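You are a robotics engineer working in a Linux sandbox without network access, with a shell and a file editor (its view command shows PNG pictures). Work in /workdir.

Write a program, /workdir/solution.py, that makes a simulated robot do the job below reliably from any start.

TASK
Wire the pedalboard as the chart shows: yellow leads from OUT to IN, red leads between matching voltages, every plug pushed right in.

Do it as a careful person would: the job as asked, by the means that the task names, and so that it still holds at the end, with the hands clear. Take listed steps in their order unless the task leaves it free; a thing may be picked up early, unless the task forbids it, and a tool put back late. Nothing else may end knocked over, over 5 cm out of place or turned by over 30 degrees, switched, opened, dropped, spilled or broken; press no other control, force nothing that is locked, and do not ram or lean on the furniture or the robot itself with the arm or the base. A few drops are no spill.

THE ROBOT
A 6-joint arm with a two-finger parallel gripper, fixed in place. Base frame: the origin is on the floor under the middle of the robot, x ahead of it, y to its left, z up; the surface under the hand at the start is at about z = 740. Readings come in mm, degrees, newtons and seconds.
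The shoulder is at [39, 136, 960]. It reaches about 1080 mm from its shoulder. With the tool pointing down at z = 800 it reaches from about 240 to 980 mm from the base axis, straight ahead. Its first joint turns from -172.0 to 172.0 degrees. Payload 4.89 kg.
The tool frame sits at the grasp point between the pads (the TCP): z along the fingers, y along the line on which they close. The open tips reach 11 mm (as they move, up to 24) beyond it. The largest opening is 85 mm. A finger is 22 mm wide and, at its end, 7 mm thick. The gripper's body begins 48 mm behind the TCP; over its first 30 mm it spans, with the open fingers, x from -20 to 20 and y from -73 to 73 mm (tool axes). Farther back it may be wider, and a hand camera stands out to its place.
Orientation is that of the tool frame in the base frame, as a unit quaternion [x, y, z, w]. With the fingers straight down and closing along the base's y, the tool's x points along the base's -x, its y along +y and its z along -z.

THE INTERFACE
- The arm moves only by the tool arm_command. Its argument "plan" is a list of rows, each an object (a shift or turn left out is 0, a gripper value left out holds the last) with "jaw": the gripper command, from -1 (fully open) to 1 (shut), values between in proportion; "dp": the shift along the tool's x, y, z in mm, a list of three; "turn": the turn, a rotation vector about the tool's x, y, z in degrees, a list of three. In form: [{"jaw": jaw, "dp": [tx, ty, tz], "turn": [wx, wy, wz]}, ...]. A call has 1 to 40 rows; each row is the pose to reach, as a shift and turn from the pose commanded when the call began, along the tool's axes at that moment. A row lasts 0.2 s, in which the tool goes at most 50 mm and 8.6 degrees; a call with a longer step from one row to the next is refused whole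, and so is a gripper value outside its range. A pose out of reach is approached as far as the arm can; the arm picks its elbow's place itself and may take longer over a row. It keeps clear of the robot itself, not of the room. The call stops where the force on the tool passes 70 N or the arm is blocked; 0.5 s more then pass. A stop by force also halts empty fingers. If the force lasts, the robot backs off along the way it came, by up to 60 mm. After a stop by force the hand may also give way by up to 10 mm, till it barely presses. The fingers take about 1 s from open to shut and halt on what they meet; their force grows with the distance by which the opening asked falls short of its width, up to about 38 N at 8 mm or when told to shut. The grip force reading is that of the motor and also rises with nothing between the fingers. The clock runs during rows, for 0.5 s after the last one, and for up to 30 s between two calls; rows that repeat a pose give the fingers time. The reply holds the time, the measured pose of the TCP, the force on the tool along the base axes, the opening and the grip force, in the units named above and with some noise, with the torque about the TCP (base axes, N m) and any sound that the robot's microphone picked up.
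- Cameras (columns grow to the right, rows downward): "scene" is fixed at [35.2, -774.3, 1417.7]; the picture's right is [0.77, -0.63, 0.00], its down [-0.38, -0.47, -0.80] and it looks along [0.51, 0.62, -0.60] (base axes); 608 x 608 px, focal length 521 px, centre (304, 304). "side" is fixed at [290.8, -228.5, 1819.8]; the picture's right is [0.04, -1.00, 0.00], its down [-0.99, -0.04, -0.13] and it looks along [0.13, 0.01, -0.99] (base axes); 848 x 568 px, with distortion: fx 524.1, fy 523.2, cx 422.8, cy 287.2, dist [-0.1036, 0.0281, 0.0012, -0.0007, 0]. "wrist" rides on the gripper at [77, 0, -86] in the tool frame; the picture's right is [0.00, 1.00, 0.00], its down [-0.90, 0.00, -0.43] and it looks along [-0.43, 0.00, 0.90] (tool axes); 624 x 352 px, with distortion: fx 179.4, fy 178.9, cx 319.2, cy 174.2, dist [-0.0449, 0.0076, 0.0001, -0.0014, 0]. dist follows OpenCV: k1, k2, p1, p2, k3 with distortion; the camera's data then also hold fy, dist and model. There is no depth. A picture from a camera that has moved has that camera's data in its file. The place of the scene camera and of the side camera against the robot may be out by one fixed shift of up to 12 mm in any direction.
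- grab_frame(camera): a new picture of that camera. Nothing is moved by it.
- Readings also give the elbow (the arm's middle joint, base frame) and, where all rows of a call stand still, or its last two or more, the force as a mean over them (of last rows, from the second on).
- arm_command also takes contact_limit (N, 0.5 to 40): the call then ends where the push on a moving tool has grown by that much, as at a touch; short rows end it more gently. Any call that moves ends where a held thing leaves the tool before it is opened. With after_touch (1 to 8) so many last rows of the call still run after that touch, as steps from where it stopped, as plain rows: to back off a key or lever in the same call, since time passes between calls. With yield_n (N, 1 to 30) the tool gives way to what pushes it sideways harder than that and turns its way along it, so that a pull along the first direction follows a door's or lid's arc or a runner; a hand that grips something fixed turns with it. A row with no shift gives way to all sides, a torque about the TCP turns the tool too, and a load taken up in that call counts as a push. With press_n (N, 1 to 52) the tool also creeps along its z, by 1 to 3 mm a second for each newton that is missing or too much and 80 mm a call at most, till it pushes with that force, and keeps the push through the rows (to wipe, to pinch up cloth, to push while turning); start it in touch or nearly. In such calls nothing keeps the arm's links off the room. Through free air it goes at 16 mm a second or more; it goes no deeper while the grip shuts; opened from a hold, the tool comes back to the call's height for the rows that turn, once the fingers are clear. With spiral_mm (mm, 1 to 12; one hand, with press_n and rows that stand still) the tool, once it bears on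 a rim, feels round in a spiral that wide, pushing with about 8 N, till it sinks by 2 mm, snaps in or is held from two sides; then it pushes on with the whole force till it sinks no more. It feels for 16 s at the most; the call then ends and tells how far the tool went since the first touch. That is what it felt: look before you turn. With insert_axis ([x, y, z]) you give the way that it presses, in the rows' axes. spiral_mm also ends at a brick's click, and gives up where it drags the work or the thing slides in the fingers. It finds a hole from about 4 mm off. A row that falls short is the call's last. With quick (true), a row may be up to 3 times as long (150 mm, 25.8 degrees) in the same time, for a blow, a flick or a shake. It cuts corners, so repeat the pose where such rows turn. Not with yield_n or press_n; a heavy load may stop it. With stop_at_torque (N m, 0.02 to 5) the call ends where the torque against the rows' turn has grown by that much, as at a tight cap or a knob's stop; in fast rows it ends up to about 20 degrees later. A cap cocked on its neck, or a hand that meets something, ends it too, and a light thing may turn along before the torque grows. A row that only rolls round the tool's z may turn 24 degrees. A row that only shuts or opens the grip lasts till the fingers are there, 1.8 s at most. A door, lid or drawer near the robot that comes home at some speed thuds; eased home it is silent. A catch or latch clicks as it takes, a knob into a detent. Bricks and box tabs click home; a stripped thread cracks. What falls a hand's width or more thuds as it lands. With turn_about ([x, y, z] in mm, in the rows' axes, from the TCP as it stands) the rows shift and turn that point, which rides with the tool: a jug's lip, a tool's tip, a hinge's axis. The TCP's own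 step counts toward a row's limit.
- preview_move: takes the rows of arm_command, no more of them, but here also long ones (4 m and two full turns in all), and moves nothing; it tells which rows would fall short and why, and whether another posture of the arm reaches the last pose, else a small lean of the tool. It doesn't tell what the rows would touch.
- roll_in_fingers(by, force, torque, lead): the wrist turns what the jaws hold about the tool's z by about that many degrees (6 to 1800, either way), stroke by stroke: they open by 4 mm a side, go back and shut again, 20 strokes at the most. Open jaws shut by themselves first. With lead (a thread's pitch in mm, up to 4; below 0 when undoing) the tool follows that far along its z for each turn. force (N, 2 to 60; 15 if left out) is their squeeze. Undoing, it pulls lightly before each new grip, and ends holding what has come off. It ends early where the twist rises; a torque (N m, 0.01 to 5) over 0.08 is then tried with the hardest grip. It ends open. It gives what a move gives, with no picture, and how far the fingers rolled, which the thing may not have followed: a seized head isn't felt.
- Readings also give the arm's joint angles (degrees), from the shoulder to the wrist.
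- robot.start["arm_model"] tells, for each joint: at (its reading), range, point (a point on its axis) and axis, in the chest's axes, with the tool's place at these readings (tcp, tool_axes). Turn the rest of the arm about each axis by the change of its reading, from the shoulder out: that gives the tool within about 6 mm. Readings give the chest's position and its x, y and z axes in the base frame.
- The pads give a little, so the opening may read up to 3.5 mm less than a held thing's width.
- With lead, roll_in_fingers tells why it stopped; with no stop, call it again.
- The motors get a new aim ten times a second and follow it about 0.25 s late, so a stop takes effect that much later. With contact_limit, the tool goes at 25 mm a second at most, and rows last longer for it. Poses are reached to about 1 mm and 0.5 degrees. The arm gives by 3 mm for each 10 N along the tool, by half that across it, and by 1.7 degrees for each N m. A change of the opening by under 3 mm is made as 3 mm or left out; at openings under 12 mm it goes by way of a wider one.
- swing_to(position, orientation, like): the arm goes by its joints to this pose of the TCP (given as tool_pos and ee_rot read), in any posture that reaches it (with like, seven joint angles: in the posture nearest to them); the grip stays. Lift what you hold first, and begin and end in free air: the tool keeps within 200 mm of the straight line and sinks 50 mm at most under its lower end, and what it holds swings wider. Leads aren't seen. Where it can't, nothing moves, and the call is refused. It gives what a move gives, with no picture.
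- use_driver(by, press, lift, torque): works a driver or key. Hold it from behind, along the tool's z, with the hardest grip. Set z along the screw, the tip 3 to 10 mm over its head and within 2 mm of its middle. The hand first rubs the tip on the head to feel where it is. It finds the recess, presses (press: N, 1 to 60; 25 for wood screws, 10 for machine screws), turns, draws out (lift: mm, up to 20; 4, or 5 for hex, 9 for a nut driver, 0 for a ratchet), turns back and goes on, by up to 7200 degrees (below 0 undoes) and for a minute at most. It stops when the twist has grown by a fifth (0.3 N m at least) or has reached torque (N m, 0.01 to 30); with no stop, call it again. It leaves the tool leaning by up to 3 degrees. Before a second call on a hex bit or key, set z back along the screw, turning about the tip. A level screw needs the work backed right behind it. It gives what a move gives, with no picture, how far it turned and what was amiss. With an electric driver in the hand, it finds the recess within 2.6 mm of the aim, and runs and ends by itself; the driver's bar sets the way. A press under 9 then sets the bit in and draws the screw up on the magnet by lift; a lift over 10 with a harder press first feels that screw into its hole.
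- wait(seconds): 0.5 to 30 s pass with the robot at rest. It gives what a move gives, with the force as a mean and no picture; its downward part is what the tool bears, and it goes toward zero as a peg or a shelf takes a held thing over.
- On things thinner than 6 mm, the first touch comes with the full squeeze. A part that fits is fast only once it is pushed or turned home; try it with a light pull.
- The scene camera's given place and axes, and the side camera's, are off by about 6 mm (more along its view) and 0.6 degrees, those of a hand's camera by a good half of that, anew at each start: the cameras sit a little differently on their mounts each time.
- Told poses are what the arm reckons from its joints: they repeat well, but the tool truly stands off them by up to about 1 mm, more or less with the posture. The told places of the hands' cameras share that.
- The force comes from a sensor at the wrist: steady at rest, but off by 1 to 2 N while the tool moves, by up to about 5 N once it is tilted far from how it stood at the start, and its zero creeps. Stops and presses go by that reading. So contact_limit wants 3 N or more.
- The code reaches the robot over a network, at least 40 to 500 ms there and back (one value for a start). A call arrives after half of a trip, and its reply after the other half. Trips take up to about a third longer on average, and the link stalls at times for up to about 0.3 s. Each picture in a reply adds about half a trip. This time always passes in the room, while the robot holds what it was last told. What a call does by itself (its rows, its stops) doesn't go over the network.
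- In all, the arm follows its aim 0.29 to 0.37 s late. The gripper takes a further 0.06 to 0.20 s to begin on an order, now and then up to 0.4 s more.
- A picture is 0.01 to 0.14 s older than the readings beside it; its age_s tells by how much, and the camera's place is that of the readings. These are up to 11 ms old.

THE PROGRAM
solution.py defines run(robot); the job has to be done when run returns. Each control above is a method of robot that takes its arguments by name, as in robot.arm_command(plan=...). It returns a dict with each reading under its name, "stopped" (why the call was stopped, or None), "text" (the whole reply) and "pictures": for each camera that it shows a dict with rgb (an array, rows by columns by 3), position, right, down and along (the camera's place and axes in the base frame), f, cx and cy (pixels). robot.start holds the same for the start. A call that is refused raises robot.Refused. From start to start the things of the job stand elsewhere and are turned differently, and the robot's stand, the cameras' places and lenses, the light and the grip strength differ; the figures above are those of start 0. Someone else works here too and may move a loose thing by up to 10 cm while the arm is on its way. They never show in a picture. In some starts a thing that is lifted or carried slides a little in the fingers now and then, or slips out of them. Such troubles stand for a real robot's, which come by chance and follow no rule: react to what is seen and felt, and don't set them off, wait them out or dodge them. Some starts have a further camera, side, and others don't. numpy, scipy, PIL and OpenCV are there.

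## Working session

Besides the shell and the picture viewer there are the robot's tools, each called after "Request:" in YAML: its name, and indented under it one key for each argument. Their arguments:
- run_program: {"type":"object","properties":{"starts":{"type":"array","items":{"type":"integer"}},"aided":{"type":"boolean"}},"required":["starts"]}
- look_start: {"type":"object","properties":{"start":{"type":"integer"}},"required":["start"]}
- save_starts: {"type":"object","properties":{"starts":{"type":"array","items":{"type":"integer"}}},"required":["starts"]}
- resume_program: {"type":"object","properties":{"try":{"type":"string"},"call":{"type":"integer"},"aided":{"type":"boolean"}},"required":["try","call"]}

Start 0 reads:
time: 0.0
tool_pos: [417.3, 191.8, 1075.9]
ee_rot: [0.0, 1.0, 0.0, 0.0]
ft_force: [0.0, 0.0, 0.0]
torque: [0.0, 0.0, 0.0]
gripper_width: 85.1
gripper_force: 0.1
joint angles: [8.9, -14.4, 0.0, 112.3, 97.9, 90.0, 8.9]
elbow: [-45.1, -9.1, 1371.9]
chest position: [0.1, -0.0, 960.0]
chest axes: [[1.0, 0.0, 0.0], [0.0, 1.0, 0.0], [0.0, 0.0, 1.0]]
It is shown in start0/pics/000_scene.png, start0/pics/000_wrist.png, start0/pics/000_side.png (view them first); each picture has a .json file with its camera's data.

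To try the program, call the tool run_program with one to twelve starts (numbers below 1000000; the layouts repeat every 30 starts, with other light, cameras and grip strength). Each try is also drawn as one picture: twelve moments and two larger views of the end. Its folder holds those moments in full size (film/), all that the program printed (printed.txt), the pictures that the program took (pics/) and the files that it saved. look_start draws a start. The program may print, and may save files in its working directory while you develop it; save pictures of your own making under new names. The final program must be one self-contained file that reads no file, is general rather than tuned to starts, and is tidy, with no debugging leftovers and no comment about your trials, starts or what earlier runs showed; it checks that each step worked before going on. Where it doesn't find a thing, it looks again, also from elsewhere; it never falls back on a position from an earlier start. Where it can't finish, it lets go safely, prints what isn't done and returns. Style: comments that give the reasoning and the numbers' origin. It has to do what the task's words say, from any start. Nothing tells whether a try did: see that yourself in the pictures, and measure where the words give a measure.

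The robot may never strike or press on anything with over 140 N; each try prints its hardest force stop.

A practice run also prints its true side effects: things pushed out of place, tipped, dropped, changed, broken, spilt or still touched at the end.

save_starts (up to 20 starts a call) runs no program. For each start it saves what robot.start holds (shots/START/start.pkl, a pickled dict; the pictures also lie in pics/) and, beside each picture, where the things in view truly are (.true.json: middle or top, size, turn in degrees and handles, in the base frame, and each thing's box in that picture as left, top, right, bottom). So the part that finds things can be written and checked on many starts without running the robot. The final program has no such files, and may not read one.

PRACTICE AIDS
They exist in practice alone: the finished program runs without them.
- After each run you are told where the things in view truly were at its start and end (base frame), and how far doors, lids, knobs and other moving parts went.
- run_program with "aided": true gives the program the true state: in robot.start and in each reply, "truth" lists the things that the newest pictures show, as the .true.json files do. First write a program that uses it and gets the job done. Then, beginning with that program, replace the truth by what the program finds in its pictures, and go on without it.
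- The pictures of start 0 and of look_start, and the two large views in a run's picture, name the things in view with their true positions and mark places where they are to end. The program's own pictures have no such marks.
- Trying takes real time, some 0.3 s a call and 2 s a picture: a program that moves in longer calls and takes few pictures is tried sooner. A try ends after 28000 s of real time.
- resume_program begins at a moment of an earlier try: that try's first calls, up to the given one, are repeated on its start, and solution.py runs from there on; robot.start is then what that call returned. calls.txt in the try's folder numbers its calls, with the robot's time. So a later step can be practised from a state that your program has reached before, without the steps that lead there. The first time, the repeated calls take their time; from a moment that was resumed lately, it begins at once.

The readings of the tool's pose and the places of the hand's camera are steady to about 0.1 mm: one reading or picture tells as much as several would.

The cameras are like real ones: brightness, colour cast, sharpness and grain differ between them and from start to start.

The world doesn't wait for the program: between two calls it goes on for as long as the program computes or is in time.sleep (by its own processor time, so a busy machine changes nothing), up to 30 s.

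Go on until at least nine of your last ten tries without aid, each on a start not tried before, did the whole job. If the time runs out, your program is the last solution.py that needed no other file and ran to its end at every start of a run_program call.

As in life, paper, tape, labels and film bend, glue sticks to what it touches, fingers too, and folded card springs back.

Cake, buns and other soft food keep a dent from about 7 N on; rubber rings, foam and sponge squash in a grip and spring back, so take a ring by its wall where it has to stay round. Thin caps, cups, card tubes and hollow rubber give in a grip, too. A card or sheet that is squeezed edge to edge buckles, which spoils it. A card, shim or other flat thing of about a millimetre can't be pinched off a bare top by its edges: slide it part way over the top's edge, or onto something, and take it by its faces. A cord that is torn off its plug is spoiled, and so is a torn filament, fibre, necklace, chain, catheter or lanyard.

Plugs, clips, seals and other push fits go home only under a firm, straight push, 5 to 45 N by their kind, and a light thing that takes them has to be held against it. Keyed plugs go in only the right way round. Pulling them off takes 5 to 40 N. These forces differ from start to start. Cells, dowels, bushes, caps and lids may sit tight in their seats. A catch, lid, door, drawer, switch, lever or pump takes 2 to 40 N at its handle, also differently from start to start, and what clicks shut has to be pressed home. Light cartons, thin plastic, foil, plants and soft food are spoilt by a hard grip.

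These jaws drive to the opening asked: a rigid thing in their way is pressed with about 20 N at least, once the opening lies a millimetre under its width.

```bash
cd /workdir; ls -laR . | head -50; cat start0/pics/*.json
```

```text
.:
total 16
drwxr-xr-x  4 agent agent 4096 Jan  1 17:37 .
drwxr-xr-x 22 root  root  4096 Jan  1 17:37 ..
drwxr-xr-x  2 agent agent 4096 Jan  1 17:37 pics
drwxr-xr-x  3 agent agent 4096 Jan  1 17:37 start0

./pics:
total 8
drwxr-xr-x 2 agent agent 4096 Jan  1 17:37 .
drwxr-xr-x 4 agent agent 4096 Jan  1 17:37 ..

./start0:
total 12
drwxr-xr-x 3 agent agent 4096 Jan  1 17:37 .
drwxr-xr-x 4 agent agent 4096 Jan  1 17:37 ..
drwxr-xr-x 2 agent agent 4096 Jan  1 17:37 pics

./start0/pics:
total 1460
drwxr-xr-x 2 agent agent   4096 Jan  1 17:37 .
drwxr-xr-x 3 agent agent   4096 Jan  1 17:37 ..
-rw-r--r-- 1 agent agent    194 Jan  1  1970 000_scene.json
-rw-r--r-- 1 agent agent 619973 Jan  1  1970 000_scene.png
-rw-r--r-- 1 agent agent    275 Jan  1  1970 000_side.json
-rw-r--r-- 1 agent agent 534008 Jan  1  1970 000_side.png
-rw-r--r-- 1 agent agent    273 Jan  1  1970 000_wrist.json
-rw-r--r-- 1 agent agent 315311 Jan  1  1970 000_wrist.png
{"position": [35.2, -774.3, 1417.7], "right": [0.773, -0.6344, 0.0], "down": [-0.3825, -0.466, -0.7978], "along": [0.5062, 0.6167, -0.6029], "f": 520.9, "cx": 304.0, "cy": 304.0, "age_s": 0.046}{"position": [290.8, -228.5, 1819.8], "right": [0.0441, -0.999, 0.0], "down": [-0.9911, -0.0437, -0.1255], "along": [0.1253, 0.0055, -0.9921], "f": 524.1, "cx": 422.8, "cy": 287.2, "fy": 523.2, "dist": [-0.1036, 0.0281, 0.0012, -0.0007, 0], "model": "radial", "age_s": 0.033}{"position": [339.7, 191.6, 1161.0], "right": [-0.0023, 1.0, -0.0009], "down": [0.9026, 0.0025, 0.4304], "along": [0.4304, 0.0001, -0.9026], "f": 179.4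, "cx": 319.2, "cy": 174.2, "fy": 178.9, "dist": [-0.0449, 0.0076, 0.0001, -0.0014, 0], "model": "radial", "age_s": 0.042}
```

View /workdir/start0/pics/000_scene.png

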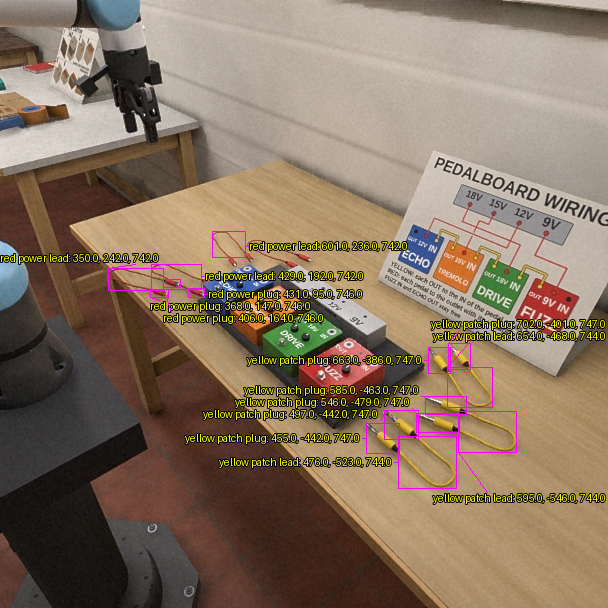

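View /workdir/start0/pics/000_wrist.png

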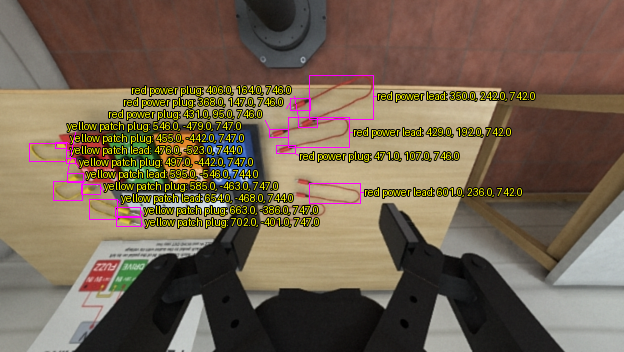

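View /workdir/start0/pics/000_side.png

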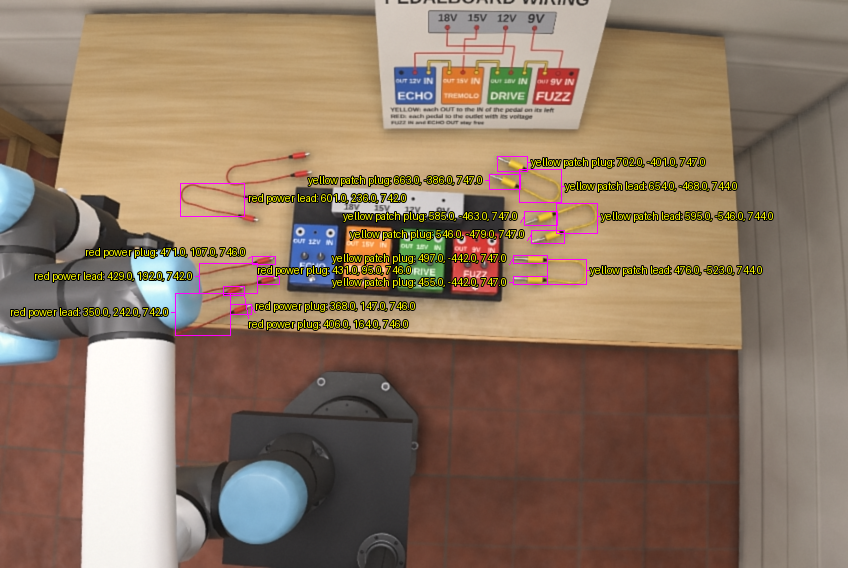

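Request:
save_starts:
  starts: [0,1,2,3,4,5,6,7,8,9,10,11,12,13,14,15,16,17,18,19]

```text
shots/0: start.pkl, pics/000_scene.true.json, pics/000_wrist.true.json, pics/000_side.true.json
shots/1: start.pkl, pics/000_scene.true.json, pics/000_wrist.true.json, pics/000_side.true.json
shots/2: start.pkl, pics/000_scene.true.json, pics/000_wrist.true.json, pics/000_side.true.json
shots/3: start.pkl, pics/000_scene.true.json, pics/000_wrist.true.json, pics/000_side.true.json
shots/4: start.pkl, pics/000_scene.true.json, pics/000_wrist.true.json, pics/000_side.true.json
shots/5: start.pkl, pics/000_scene.true.json, pics/000_wrist.true.json, pics/000_side.true.json
shots/6: start.pkl, pics/000_scene.true.json, pics/000_wrist.true.json, pics/000_side.true.json
shots/7: start.pkl, pics/000_scene.true.json, pics/000_wrist.true.json, pics/000_side.true.json
shots/8: start.pkl, pics/000_scene.true.json, pics/000_wrist.true.json, pics/000_side.true.json
shots/9: start.pkl, pics/000_scene.true.json, pics/000_wrist.true.json, pics/000_side.true.json
shots/10: start.pkl, pics/000_scene.true.json, pics/000_wrist.true.json, pics/000_side.true.json
shots/11: start.pkl, pics/000_scene.true.json, pics/000_wrist.true.json, pics/000_side.true.json
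shots/12: start.pkl, pics/000_scene.true.json, pics/000_wrist.true.json, pics/000_side.true.json
shots/13: start.pkl, pics/000_scene.true.json, pics/000_wrist.true.json, pics/000_side.true.json
shots/14: start.pkl, pics/000_scene.true.json, pics/000_wrist.true.json, pics/000_side.true.json
shots/15: start.pkl, pics/000_scene.true.json, pics/000_wrist.true.json, pics/000_side.true.json
shots/16: start.pkl, pics/000_scene.true.json, pics/000_wrist.true.json, pics/000_side.true.json
shots/17: start.pkl, pics/000_scene.true.json, pics/000_wrist.true.json, pics/000_side.true.json
shots/18: start.pkl, pics/000_scene.true.json, pics/000_wrist.true.json, pics/000_side.true.json
shots/19: start.pkl, pics/000_scene.true.json, pics/000_wrist.true.json, pics/000_side.true.json
```

```bash
cd /workdir; ls -R shots | head -40; nproc; free -g; python3 -c "
import cv2, scipy, numpy, sys; print(cv2.__version__, scipy.__version__, numpy.__version__, sys.version)"; pip list 2>/dev/null
```

```text
shots:
0
1
10
11
12
13
14
15
16
17
18
19
2
3
4
5
6
7
8
9

shots/0:
pics
start.pkl

shots/0/pics:
000_scene.json
000_scene.png
000_scene.true.json
000_side.json
000_side.png
000_side.true.json
000_wrist.json
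000_wrist.png
000_wrist.true.json

shots/1:
pics
start.pkl
2
               total        used        free      shared  buff/cache   available
Mem:               3           0           3           0           0           3
Swap:              0           0           0
4.12.0 1.16.1 2.3.5 3.13.15 (main, Aug  5 2026, 12:25:43) [GCC 15.3.0]
```

Request:
save_starts:
  starts: [20,21,22,23,24,25,26,27,28,29]

```text
shots/20: start.pkl, pics/000_scene.true.json, pics/000_wrist.true.json, pics/000_side.true.json
shots/21: start.pkl, pics/000_scene.true.json, pics/000_wrist.true.json, pics/000_side.true.json
shots/22: start.pkl, pics/000_scene.true.json, pics/000_wrist.true.json, pics/000_side.true.json
shots/23: start.pkl, pics/000_scene.true.json, pics/000_wrist.true.json, pics/000_side.true.json
shots/24: start.pkl, pics/000_scene.true.json, pics/000_wrist.true.json, pics/000_side.true.json
shots/25: start.pkl, pics/000_scene.true.json, pics/000_wrist.true.json, pics/000_side.true.json
shots/26: start.pkl, pics/000_scene.true.json, pics/000_wrist.true.json, pics/000_side.true.json
shots/27: start.pkl, pics/000_scene.true.json, pics/000_wrist.true.json, pics/000_side.true.json
shots/28: start.pkl, pics/000_scene.true.json, pics/000_wrist.true.json, pics/000_side.true.json
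shots/29: start.pkl, pics/000_scene.true.json, pics/000_wrist.true.json, pics/000_side.true.json
```

```bash
cd /workdir; python3 -c "
import pickle, json, numpy as np
s=pickle.load(open('shots/0/start.pkl','rb'))
for k,v in s.items():
    if k=='pictures':
        for c,p in v.items(): print(c,{a:(b.shape if hasattr(b,'shape') and a=='rgb' else b) for a,b in p.items()})
    else: print(k,v)
"; cat shots/0/pics/000_side.true.json; echo; cat shots/0/pics/000_scene.true.json; python3 -c "import torch"; python3 -c "import sklearn"; python3 -c "import matplotlib"; python3 -c "import numba"; which gcc g++ cc
```

```text
stopped None
text time: 0.0
tool_pos: [417.3, 191.8, 1075.9]
ee_rot: [0.0, 1.0, 0.0, 0.0]
ft_force: [0.0, 0.0, 0.0]
torque: [0.0, 0.0, 0.0]
gripper_width: 85.1
gripper_force: 0.1
joint angles: [8.9, -14.4, 0.0, 112.3, 97.9, 90.0, 8.9]
elbow: [-45.1, -9.1, 1371.9]
chest position: [0.1, -0.0, 960.0]
chest axes: [[1.0, 0.0, 0.0], [0.0, 1.0, 0.0], [0.0, 0.0, 1.0]]
time 0.0
tool_pos [417.3, 191.8, 1075.9]
ee_rot [0.0, 1.0, 0.0, 0.0]
ft_force [0.0, 0.0, 0.0]
torque [0.0, 0.0, 0.0]
gripper_width 85.1
gripper_force 0.1
joint angles [8.9, -14.4, 0.0, 112.3, 97.9, 90.0, 8.9]
elbow [-45.1, -9.1, 1371.9]
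chest position [0.1, -0.0, 960.0]
chest axes [[1.0, 0.0, 0.0], [0.0, 1.0, 0.0], [0.0, 0.0, 1.0]]
scene {'position': array([  35.2, -774.3, 1417.7]), 'right': array([ 0.773 , -0.6344,  0.    ]), 'down': array([-0.3825, -0.466 , -0.7978]), 'along': array([ 0.5062,  0.6167, -0.6029]), 'f': 520.9, 'cx': 304.0, 'cy': 304.0, 'age_s': 0.046, 'rgb': (608, 608, 3)}
wrist {'position': array([ 339.7,  191.6, 1161. ]), 'right': array([-2.3e-03,  1.0e+00, -9.0e-04]), 'down': array([0.9026, 0.0025, 0.4304]), 'along': array([ 4.304e-01,  1.000e-04, -9.026e-01]), 'f': 179.4, 'cx': 319.2, 'cy': 174.2, 'fy': 178.9, 'dist': array([-0.0449,  0.0076,  0.0001, -0.0014,  0.    ]), 'model': 'radial', 'age_s': 0.042, 'rgb': (352, 624, 3)}
side {'position': array([ 290.8, -228.5, 1819.8]), 'right': array([ 0.0441, -0.999 ,  0.    ]), 'down': array([-0.9911, -0.0437, -0.1255]), 'along': array([ 0.1253,  0.0055, -0.9921]), 'f': 524.1, 'cx': 422.8, 'cy': 287.2, 'fy': 523.2, 'dist': array([-0.1036,  0.0281,  0.0012, -0.0007,  0.    ]), 'model': 'radial', 'age_s': 0.033, 'rgb': (568, 848, 3)}
arm_model {'at': [8.94, -14.38, 0.0, 112.26, 97.9, 90.02, 8.9], 'range': [[-170.0, 170.0], [-95.0, 112.0], [0.0, 0.0], [2.0, 164.0], [-66.0, 273.0], [-170.0, 170.0], [-175.0, 175.0]], 'point': [[60.0, 0.0, 0.0], [38.6, 136.3, 0.0], [38.6, 136.3, 0.0], [-45.4, -9.5, 411.7], [338.2, 50.8, 357.9], [318.5, 176.3, 357.9], [417.3, 191.8, 258.0]], 'axis': [[0.0, 0.0, 1.0], [-0.1554, 0.9879, 0.0], [0.0, 0.0, 0.0], [-0.1554, 0.9879, 0.0], [0.1554, -0.9879, 0.0], [-0.9879, -0.1554, -0.0004], [0.0004, -0.0002, -1.0]], 'slides': [False, False, False, False, False, False, False], 'tcp': [417.4, 191.8, 115.9], 'tool_axes': [[-1.0, -0.0008, -0.0004], [-0.0008, 1.0, -0.0002], [0.0004, -0.0002, -1.0]]}
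{"time_s": 0.0, "things": [{"name": "yellow patch lead", "centre": [476.0, -523.0, 744.0], "corners": [[497.0, -475.0, 747.0], [455.0, -475.0, 747.0], [458.0, -554.0, 742.0], [493.0, -553.0, 742.0]], "top_z": 747.0, "box": [547, 259, 586, 284]}, {"name": "yellow patch plug", "centre": [455.0, -442.0, 747.0], "size": [14.0, 14.0, 70.0], "yaw": 20.0, "tilt": 90, "foot_top_z": [740.0, 754.0], "box": [513, 276, 547, 284]}, {"name": "yellow patch plug", "centre": [497.0, -442.0, 747.0], "size": [14.0, 14.0, 70.0], "yaw": 163.0, "tilt": 90, "foot_top_z": [740.0, 754.0], "box": [513, 255, 547, 263]}, {"name": "yellow patch lead", "centre": [595.0, -546.0, 744.0], "corners": [[597.0, -494.0, 747.0], [558.0, -509.0, 747.0], [589.0, -581.0, 742.0], [622.0, -568.0, 742.0]], "top_z": 747.0, "box": [556, 203, 597, 233]}, {"name": "yellow patch plug", "centre": [546.0, -479.0, 747.0], "size": [14.0, 14.0, 70.0], "yaw": 41.0, "tilt": 90, "foot_top_z": [740.0, 754.0], "box": [531, 230, 564, 243]}, {"name": "yellow patch plug", "centre": [585.0, -463.0, 747.0], "size": [14.0, 14.0, 70.0], "yaw": -176.0, "tilt": 90, "foot_top_z": [740.0, 754.0], "box": [524, 211, 557, 225]}, {"name": "yellow patch lead", "centre": [654.0, -468.0, 744.0], "corners": [[651.0, -417.0, 747.0], [626.0, -491.0, 742.0], [659.0, -503.0, 742.0], [690.0, -432.0, 747.0]], "top_z": 747.0, "box": [519, 169, 561, 202]}, {"name": "yellow patch plug", "centre": [663.0, -386.0, 747.0], "size": [14.0, 14.0, 70.0], "yaw": -1.0, "tilt": 90, "foot_top_z": [740.0, 754.0], "box": [489, 174, 520, 189]}, {"name": "yellow patch plug", "centre": [702.0, -401.0, 747.0], "size": [14.0, 14.0, 70.0], "yaw": 142.0, "tilt": 90, "foot_top_z": [740.0, 754.0], "box": [497, 156, 527, 171]}, {"name": "red power lead", "centre": [350.0, 242.0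, 742.0], "corners": [[337.0, 304.0, 742.0], [312.0, 291.0, 741.0], [360.0, 166.0, 746.0], [398.0, 183.0, 746.0]], "top_z": 746.0, "box": [175, 293, 230, 335]}, {"name": "red power plug", "centre": [368.0, 147.0, 746.0], "size": [12.0, 12.0, 46.0], "yaw": -160.0, "tilt": 90, "foot_top_z": [740.0, 752.0], "box": [230, 304, 251, 314]}, {"name": "red power plug", "centre": [406.0, 164.0, 746.0], "size": [12.0, 12.0, 46.0], "yaw": -159.0, "tilt": 90, "foot_top_z": [740.0, 752.0], "box": [223, 286, 244, 295]}, {"name": "red power lead", "centre": [429.0, 192.0, 742.0], "corners": [[429.0, 254.0, 742.0], [400.0, 250.0, 742.0], [425.0, 115.0, 746.0], [465.0, 127.0, 746.0]], "top_z": 746.0, "box": [199, 263, 257, 293]}, {"name": "red power plug", "centre": [431.0, 95.0, 746.0], "size": [12.0, 12.0, 46.0], "yaw": 20.0, "tilt": 90, "foot_top_z": [740.0, 752.0], "box": [257, 276, 279, 284]}, {"name": "red power plug", "centre": [471.0, 107.0, 746.0], "size": [12.0, 12.0, 46.0], "yaw": -169.0, "tilt": 90, "foot_top_z": [740.0, 752.0], "box": [252, 256, 275, 264]}, {"name": "red power lead", "centre": [601.0, 236.0, 742.0], "corners": [[597.0, 298.0, 742.0], [565.0, 169.0, 746.0], [606.0, 160.0, 746.0], [628.0, 291.0, 742.0]], "top_z": 746.0, "box": [180, 183, 244, 216]}]}
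{"time_s": 0.0, "things": [{"name": "yellow patch lead", "centre": [476.0, -523.0, 744.0], "corners": [[497.0, -475.0, 747.0], [455.0, -475.0, 747.0], [458.0, -554.0, 742.0], [493.0, -553.0, 742.0]], "top_z": 747.0, "box": [398, 436, 456, 488]}, {"name": "yellow patch plug", "centre": [455.0, -442.0, 747.0], "size": [14.0, 14.0, 70.0], "yaw": 20.0, "tilt": 90, "foot_top_z": [740.0, 754.0], "box": [366, 423, 399, 453]}, {"name": "yellow patch plug", "centre": [497.0, -442.0, 747.0], "size": [14.0, 14.0, 70.0], "yaw": 163.0, "tilt": 90, "foot_top_z": [740.0, 754.0], "box": [384, 410, 418, 439]}, {"name": "yellow patch lead", "centre": [595.0, -546.0, 744.0], "corners": [[597.0, -494.0, 747.0], [558.0, -509.0, 747.0], [589.0, -581.0, 742.0], [622.0, -568.0, 742.0]], "top_z": 747.0, "box": [458, 411, 516, 452]}, {"name": "yellow patch plug", "centre": [546.0, -479.0, 747.0], "size": [14.0, 14.0, 70.0], "yaw": 41.0, "tilt": 90, "foot_top_z": [740.0, 754.0], "box": [416, 413, 459, 432]}, {"name": "yellow patch plug", "centre": [585.0, -463.0, 747.0], "size": [14.0, 14.0, 70.0], "yaw": -176.0, "tilt": 90, "foot_top_z": [740.0, 754.0], "box": [425, 396, 466, 414]}, {"name": "yellow patch lead", "centre": [654.0, -468.0, 744.0], "corners": [[651.0, -417.0, 747.0], [626.0, -491.0, 742.0], [659.0, -503.0, 742.0], [690.0, -432.0, 747.0]], "top_z": 747.0, "box": [447, 367, 492, 407]}, {"name": "yellow patch plug", "centre": [663.0, -386.0, 747.0], "size": [14.0, 14.0, 70.0], "yaw": -1.0, "tilt": 90, "foot_top_z": [740.0, 754.0], "box": [428, 347, 450, 373]}, {"name": "yellow patch plug", "centre": [702.0, -401.0, 747.0], "size": [14.0, 14.0, 70.0], "yaw": 142.0, "tilt": 90, "foot_top_z": [740.0, 754.0], "box": [448, 343, 470, 369]}, {"name": "red power lead", "centre": [350.0, 242.0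, 742.0], "corners": [[337.0, 304.0, 742.0], [312.0, 291.0, 741.0], [360.0, 166.0, 746.0], [398.0, 183.0, 746.0]], "top_z": 746.0, "box": [108, 268, 163, 290]}, {"name": "red power plug", "centre": [368.0, 147.0, 746.0], "size": [12.0, 12.0, 46.0], "yaw": -160.0, "tilt": 90, "foot_top_z": [740.0, 752.0], "box": [150, 289, 168, 297]}, {"name": "red power plug", "centre": [406.0, 164.0, 746.0], "size": [12.0, 12.0, 46.0], "yaw": -159.0, "tilt": 90, "foot_top_z": [740.0, 752.0], "box": [163, 279, 180, 287]}, {"name": "red power lead", "centre": [429.0, 192.0, 742.0], "corners": [[429.0, 254.0, 742.0], [400.0, 250.0, 742.0], [425.0, 115.0, 746.0], [465.0, 127.0, 746.0]], "top_z": 746.0, "box": [151, 264, 201, 289]}, {"name": "red power plug", "centre": [431.0, 95.0, 746.0], "size": [12.0, 12.0, 46.0], "yaw": 20.0, "tilt": 90, "foot_top_z": [740.0, 752.0], "box": [188, 288, 204, 297]}, {"name": "red power plug", "centre": [471.0, 107.0, 746.0], "size": [12.0, 12.0, 46.0], "yaw": -169.0, "tilt": 90, "foot_top_z": [740.0, 752.0]}, {"name": "red power lead", "centre": [601.0, 236.0, 742.0], "corners": [[597.0, 298.0, 742.0], [565.0, 169.0, 746.0], [606.0, 160.0, 746.0], [628.0, 291.0, 742.0]], "top_z": 746.0, "box": [212, 231, 245, 257]}]}Traceback (most recent call last):
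  File "<string>", line 1, in <module>
    import torch
ModuleNotFoundError: No module named 'torch'
Traceback (most recent call last):
  File "<string>", line 1, in <module>
    import sklearn
ModuleNotFoundError: No module named 'sklearn'
Traceback (most recent call last):
  File "<string>", line 1, in <module>
    import matplotlib
ModuleNotFoundError: No module named 'matplotlib'
Traceback (most recent call last):
  File "<string>", line 1, in <module>
    import numba
ModuleNotFoundError: No module named 'numba'
which: no gcc in (/usr/local/sbin:/usr/local/bin:/usr/sbin:/usr/bin:/sbin:/bin)
which: no g++ in (/usr/local/sbin:/usr/local/bin:/usr/sbin:/usr/bin:/sbin:/bin)
which: no cc in (/usr/local/sbin:/usr/local/bin:/usr/sbin:/usr/bin:/sbin:/bin)
```

```bash
cd /workdir; mkdir -p v; cat > m.py <<'E'
import pickle, numpy as np, cv2, json
S={i:pickle.load(open(f'shots/{i}/start.pkl','rb')) for i in range(30)}
for i,s in S.items():
    print(i,s['tool_pos'],s['ee_rot'],s['joint angles'],s['chest position'],{c:(p['rgb'].shape[:2],round(p['f']),np.round(p['position']).tolist()) for c,p in s['pictures'].items()})
for cam in ['scene','side','wrist']:
  for k in range(0,30,6):
    ims=[]
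    for i in range(k,k+6):
        p=S[i]['pictures'].get(cam)
        im=p['rgb'][...,::-1].copy() if p else np.zeros((400,600,3),np.uint8)
        h,w=im.shape[:2]; sc=640/w
        im=cv2.resize(im,(640,int(h*sc)),interpolation=cv2.INTER_AREA)
        cv2.putText(im,str(i),(5,25),0,1,(0,255,255),2)
        ims.append(im)
    H=max(a.shape[0] for a in ims)
    ims=[np.pad(a,((0,H-a.shape[0]),(0,0),(0,0))) for a in ims]
    cv2.imwrite(f'v/{cam}{k}.jpg',np.vstack([np.hstack(ims[:3]),np.hstack(ims[3:])]))
E
python3 m.py
```

```text
0 [417.3, 191.8, 1075.9] [0.0, 1.0, 0.0, 0.0] [8.9, -14.4, 0.0, 112.3, 97.9, 90.0, 8.9] [0.1, -0.0, 960.0] {'scene': ((608, 608), 521, [35.0, -774.0, 1418.0]), 'wrist': ((352, 624), 179, [340.0, 192.0, 1161.0]), 'side': ((568, 848), 524, [291.0, -228.0, 1820.0])}
1 [430.5, -399.2, 1091.4] [0.0, 1.0, 0.0, 0.0] [-61.4, 5.3, 0.0, 92.0, 97.3, 90.0, -61.4] [0.2, 0.0, 959.9] {'scene': ((608, 608), 594, [256.0, 571.0, 1560.0]), 'wrist': ((352, 624), 179, [354.0, -400.0, 1177.0]), 'side': ((568, 848), 697, [120.0, 115.0, 2124.0])}
2 [545.8, 124.4, 1016.8] [0.001, 1.0, 0.0, 0.001] [-1.1, 1.6, 0.0, 107.2, 108.9, 90.0, -1.0] [0.1, -0.3, 960.0] {'scene': ((608, 608), 576, [416.0, -741.0, 1630.0]), 'wrist': ((352, 624), 179, [469.0, 125.0, 1102.0]), 'side': ((568, 848), 697, [330.0, -270.0, 2175.0])}
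3 [433.7, -312.4, 1004.4] [-0.001, 1.0, -0.001, 0.001] [-55.9, 0.2, 0.0, 110.6, 110.8, 90.0, -55.9] [-0.1, 0.0, 959.9] {'scene': ((608, 608), 523, [601.0, -889.0, 1452.0]), 'wrist': ((352, 624), 179, [357.0, -313.0, 1090.0]), 'side': ((568, 848), 697, [223.0, -44.0, 2156.0])}
4 [285.9, -427.2, 1098.4] [0.0, 1.0, 0.0, 0.0] [-78.2, -3.4, 0.0, 99.8, 96.4, 90.0, -78.2] [-0.1, 0.1, 960.1] {'scene': ((608, 608), 581, [369.0, -926.0, 1414.0]), 'wrist': ((352, 624), 179, [209.0, -426.0, 1183.0]), 'side': ((568, 848), 441, [263.0, 88.0, 1800.0])}
5 [374.9, 285.3, 1101.6] [0.0, 1.0, 0.0, 0.0] [23.8, -11.9, 0.0, 106.6, 94.7, 90.0, 23.8] [0.1, 0.1, 960.0] {'scene': ((608, 608), 548, [373.0, -463.0, 1693.0]), 'wrist': ((352, 624), 179, [298.0, 286.0, 1187.0]), 'side': ((568, 848), 410, [527.0, 190.0, 1854.0])}
6 [546.1, 125.6, 1087.9] [0.0, 1.0, 0.0, 0.0] [-1.0, -0.6, 0.0, 98.7, 98.1, 90.0, -1.0] [-0.1, 0.2, 959.9] {'scene': ((608, 608), 532, [351.0, -788.0, 1582.0]), 'wrist': ((352, 624), 179, [469.0, 125.0, 1173.0]), 'side': ((568, 848), 669, [325.0, -204.0, 1794.0])}
7 [477.2, -305.4, 1089.4] [0.0, 1.0, 0.0, 0.0] [-51.2, 1.5, 0.0, 96.3, 97.8, 90.0, -51.2] [-0.1, -0.1, 960.1] {'scene': ((608, 608), 835, [320.0, 658.0, 1866.0]), 'wrist': ((352, 624), 179, [400.0, -305.0, 1175.0]), 'side': ((568, 848), 651, [919.0, -161.0, 1773.0])}
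8 [332.5, -297.4, 1012.9] [0.0, 1.0, 0.0, 0.0] [-66.9, -12.7, 0.0, 120.4, 107.8, 90.0, -66.9] [-0.0, 0.1, 960.1] {'scene': ((608, 608), 474, [254.0, -344.0, 1676.0]), 'wrist': ((352, 624), 179, [256.0, -297.0, 1098.0]), 'side': ((568, 848), 438, [565.0, 341.0, 1799.0])}
9 [330.9, -302.9, 1088.8] [-0.001, 1.0, -0.001, 0.0] [-67.5, -14.5, 0.0, 110.5, 96.0, 90.0, -67.5] [-0.1, -0.1, 960.1] {'scene': ((608, 608), 550, [122.0, 293.0, 1617.0]), 'wrist': ((352, 624), 179, [253.0, -304.0, 1174.0]), 'side': ((568, 848), 697, [189.0, -221.0, 2163.0])}
10 [329.6, -498.8, 1079.9] [0.0, 1.0, 0.0, 0.0] [-75.3, 8.5, 0.0, 90.1, 98.6, 90.0, -75.3] [0.1, -0.1, 960.0] {'scene': ((608, 608), 621, [230.0, 431.0, 1580.0]), 'wrist': ((352, 624), 179, [253.0, -499.0, 1165.0]), 'side': ((568, 848), 692, [81.0, 17.0, 2146.0])}
11 [558.5, -48.9, 1044.3] [0.0, 1.0, 0.0, 0.0] [-21.1, 0.4, 0.0, 104.2, 104.6, 90.0, -21.1] [-0.0, 0.1, 959.8] {'scene': ((608, 608), 584, [596.0, 586.0, 1551.0]), 'wrist': ((352, 624), 179, [482.0, -49.0, 1129.0]), 'side': ((568, 848), 623, [431.0, 124.0, 2154.0])}
12 [596.4, -209.9, 1044.2] [0.0, 1.0, -0.001, -0.001] [-34.8, 10.7, 0.0, 92.7, 103.4, 90.2, -34.7] [-0.1, -0.0, 960.0] {'scene': ((608, 608), 657, [426.0, 495.0, 1478.0]), 'wrist': ((352, 624), 179, [520.0, -210.0, 1130.0]), 'side': ((568, 848), 661, [881.0, -11.0, 2140.0])}
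13 [457.4, 213.9, 1041.8] [0.0, 1.0, 0.0, 0.0] [11.0, -6.5, 0.0, 111.1, 104.5, 90.0, 11.0] [0.1, 0.2, 960.0] {'scene': ((608, 608), 511, [288.0, -634.0, 1659.0]), 'wrist': ((352, 624), 179, [380.0, 213.0, 1127.0]), 'side': ((568, 848), 697, [168.0, -201.0, 2113.0])}
14 [582.9, 37.5, 1029.2] [0.0, 1.0, 0.0, 0.0] [-10.7, 4.3, 0.0, 102.4, 106.7, 90.0, -10.7] [0.2, 0.1, 960.0] {'scene': ((608, 608), 602, [445.0, -676.0, 1613.0]), 'wrist': ((352, 624), 179, [506.0, 38.0, 1115.0]), 'side': ((568, 848), 411, [517.0, 54.0, 1800.0])}
15 [541.4, 6.3, 1056.9] [0.0, 1.0, 0.0, 0.0] [-15.4, -2.7, 0.0, 105.3, 102.7, 90.0, -15.5] [0.0, 0.2, 960.1] {'scene': ((608, 608), 482, [134.0, -600.0, 1587.0]), 'wrist': ((352, 624), 179, [465.0, 7.0, 1142.0]), 'side': ((568, 848), 435, [556.0, 67.0, 1826.0])}
16 [592.1, 3.7, 1094.0] [0.0, 1.0, 0.0, 0.0] [-14.2, 3.5, 0.0, 93.6, 97.1, 90.0, -14.2] [-0.1, 0.1, 960.1] {'scene': ((608, 608), 575, [500.0, -748.0, 1598.0]), 'wrist': ((352, 624), 179, [516.0, 3.0, 1179.0]), 'side': ((568, 848), 603, [706.0, -551.0, 2158.0])}
17 [515.8, -179.9, 1029.0] [0.0, 1.0, 0.0, 0.0] [-37.4, -0.5, 0.0, 107.4, 106.9, 90.1, -37.3] [0.0, -0.1, 960.0] {'scene': ((608, 608), 489, [166.0, -724.0, 1493.0]), 'wrist': ((352, 624), 179, [438.0, -180.0, 1114.0]), 'side': ((568, 848), 568, [464.0, -222.0, 1850.0])}
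18 [362.5, 235.4, 1070.1] [0.001, 1.0, 0.0, 0.002] [17.4, -17.8, 0.0, 115.5, 97.9, 90.0, 17.5] [-0.1, 0.1, 960.0] {'scene': ((608, 608), 538, [632.0, -866.0, 1516.0]), 'wrist': ((352, 624), 179, [285.0, 236.0, 1155.0]), 'side': ((568, 848), 493, [389.0, 25.0, 1836.0])}
19 [529.5, 183.6, 1089.7] [0.0, 1.0, 0.0, 0.0] [6.0, -0.3, 0.0, 98.1, 97.8, 90.0, 6.0] [0.0, -0.0, 960.2] {'scene': ((608, 608), 770, [350.0, -786.0, 1968.0]), 'wrist': ((352, 624), 179, [452.0, 184.0, 1175.0]), 'side': ((568, 848), 424, [545.0, 147.0, 1883.0])}
20 [583.6, -18.9, 1036.3] [-0.001, 1.0, 0.0, 0.0] [-16.8, 3.9, 0.0, 101.7, 105.6, 90.1, -16.9] [0.2, -0.1, 960.1] {'scene': ((608, 608), 587, [176.0, -752.0, 1434.0]), 'wrist': ((352, 624), 179, [507.0, -19.0, 1122.0]), 'side': ((568, 848), 519, [676.0, -58.0, 1860.0])}
21 [428.1, -107.3, 1093.4] [-0.001, 1.0, -0.001, 0.0] [-36.7, -18.1, 0.0, 112.3, 94.3, 90.0, -36.8] [-0.2, 0.0, 959.9] {'scene': ((608, 608), 548, [347.0, -767.0, 1501.0]), 'wrist': ((352, 624), 179, [352.0, -108.0, 1178.0]), 'side': ((568, 848), 560, [700.0, -66.0, 1868.0])}
22 [467.1, -422.4, 1032.0] [0.001, 1.0, 0.0, 0.0] [-59.3, 12.5, 0.0, 92.4, 104.9, 90.1, -59.2] [-0.1, -0.1, 960.1] {'scene': ((608, 608), 649, [170.0, 622.0, 1455.0]), 'wrist': ((352, 624), 179, [391.0, -422.0, 1117.0]), 'side': ((568, 848), 673, [317.0, -84.0, 1841.0])}
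23 [552.9, -92.1, 1103.0] [0.0, 1.0, 0.0, 0.0] [-26.1, -0.9, 0.0, 96.8, 95.8, 90.0, -26.1] [-0.1, -0.1, 960.1] {'scene': ((608, 608), 561, [388.0, 557.0, 1660.0]), 'wrist': ((352, 624), 179, [476.0, -92.0, 1188.0]), 'side': ((568, 848), 697, [912.0, 0.0, 2154.0])}
24 [393.2, 240.8, 1036.7] [0.0, 1.0, 0.0, 0.0] [16.8, -12.4, 0.0, 116.6, 104.2, 90.0, 16.8] [-0.1, -0.1, 960.1] {'scene': ((608, 608), 559, [328.0, -756.0, 1588.0]), 'wrist': ((352, 624), 179, [317.0, 241.0, 1122.0]), 'side': ((568, 848), 615, [247.0, -191.0, 1825.0])}
25 [568.2, 175.3, 1064.9] [0.0, 1.0, 0.0, 0.0] [4.6, 4.9, 0.0, 96.4, 101.3, 90.0, 4.6] [0.1, -0.2, 960.0] {'scene': ((608, 608), 835, [158.0, -611.0, 1958.0]), 'wrist': ((352, 624), 179, [491.0, 175.0, 1150.0]), 'side': ((568, 848), 502, [844.0, 128.0, 1817.0])}
26 [383.8, -260.5, 1073.6] [0.0, 1.0, 0.0, 0.0] [-57.6, -12.8, 0.0, 111.5, 98.7, 90.0, -57.6] [-0.1, -0.0, 959.9] {'scene': ((608, 608), 539, [753.0, -838.0, 1546.0]), 'wrist': ((352, 624), 179, [308.0, -261.0, 1159.0]), 'side': ((568, 848), 615, [810.0, -112.0, 1912.0])}
27 [392.7, -403.7, 1013.9] [-0.001, 1.0, -0.001, -0.001] [-65.3, 4.7, 0.0, 104.3, 109.1, 90.1, -65.4] [0.2, -0.1, 960.0] {'scene': ((608, 608), 595, [296.0, 605.0, 1426.0]), 'wrist': ((352, 624), 179, [316.0, -403.0, 1099.0]), 'side': ((568, 848), 622, [350.0, -264.0, 1799.0])}
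28 [425.5, -110.9, 1030.7] [0.0, 1.0, -0.001, 0.001] [-37.4, -16.9, 0.0, 120.7, 104.0, 90.0, -37.4] [0.2, -0.2, 960.0] {'scene': ((608, 608), 572, [504.0, -685.0, 1586.0]), 'wrist': ((352, 624), 179, [350.0, -110.0, 1116.0]), 'side': ((568, 848), 418, [441.0, 117.0, 1823.0])}
29 [541.2, -269.7, 1059.0] [0.0, 1.0, 0.001, -0.001] [-43.3, 7.0, 0.0, 94.9, 101.8, 90.0, -43.3] [0.1, -0.2, 959.9] {'scene': ((608, 608), 622, [333.0, 702.0, 1456.0]), 'wrist': ((352, 624), 179, [464.0, -270.0, 1145.0]), 'side': ((568, 848), 526, [307.0, 141.0, 1774.0])}
```

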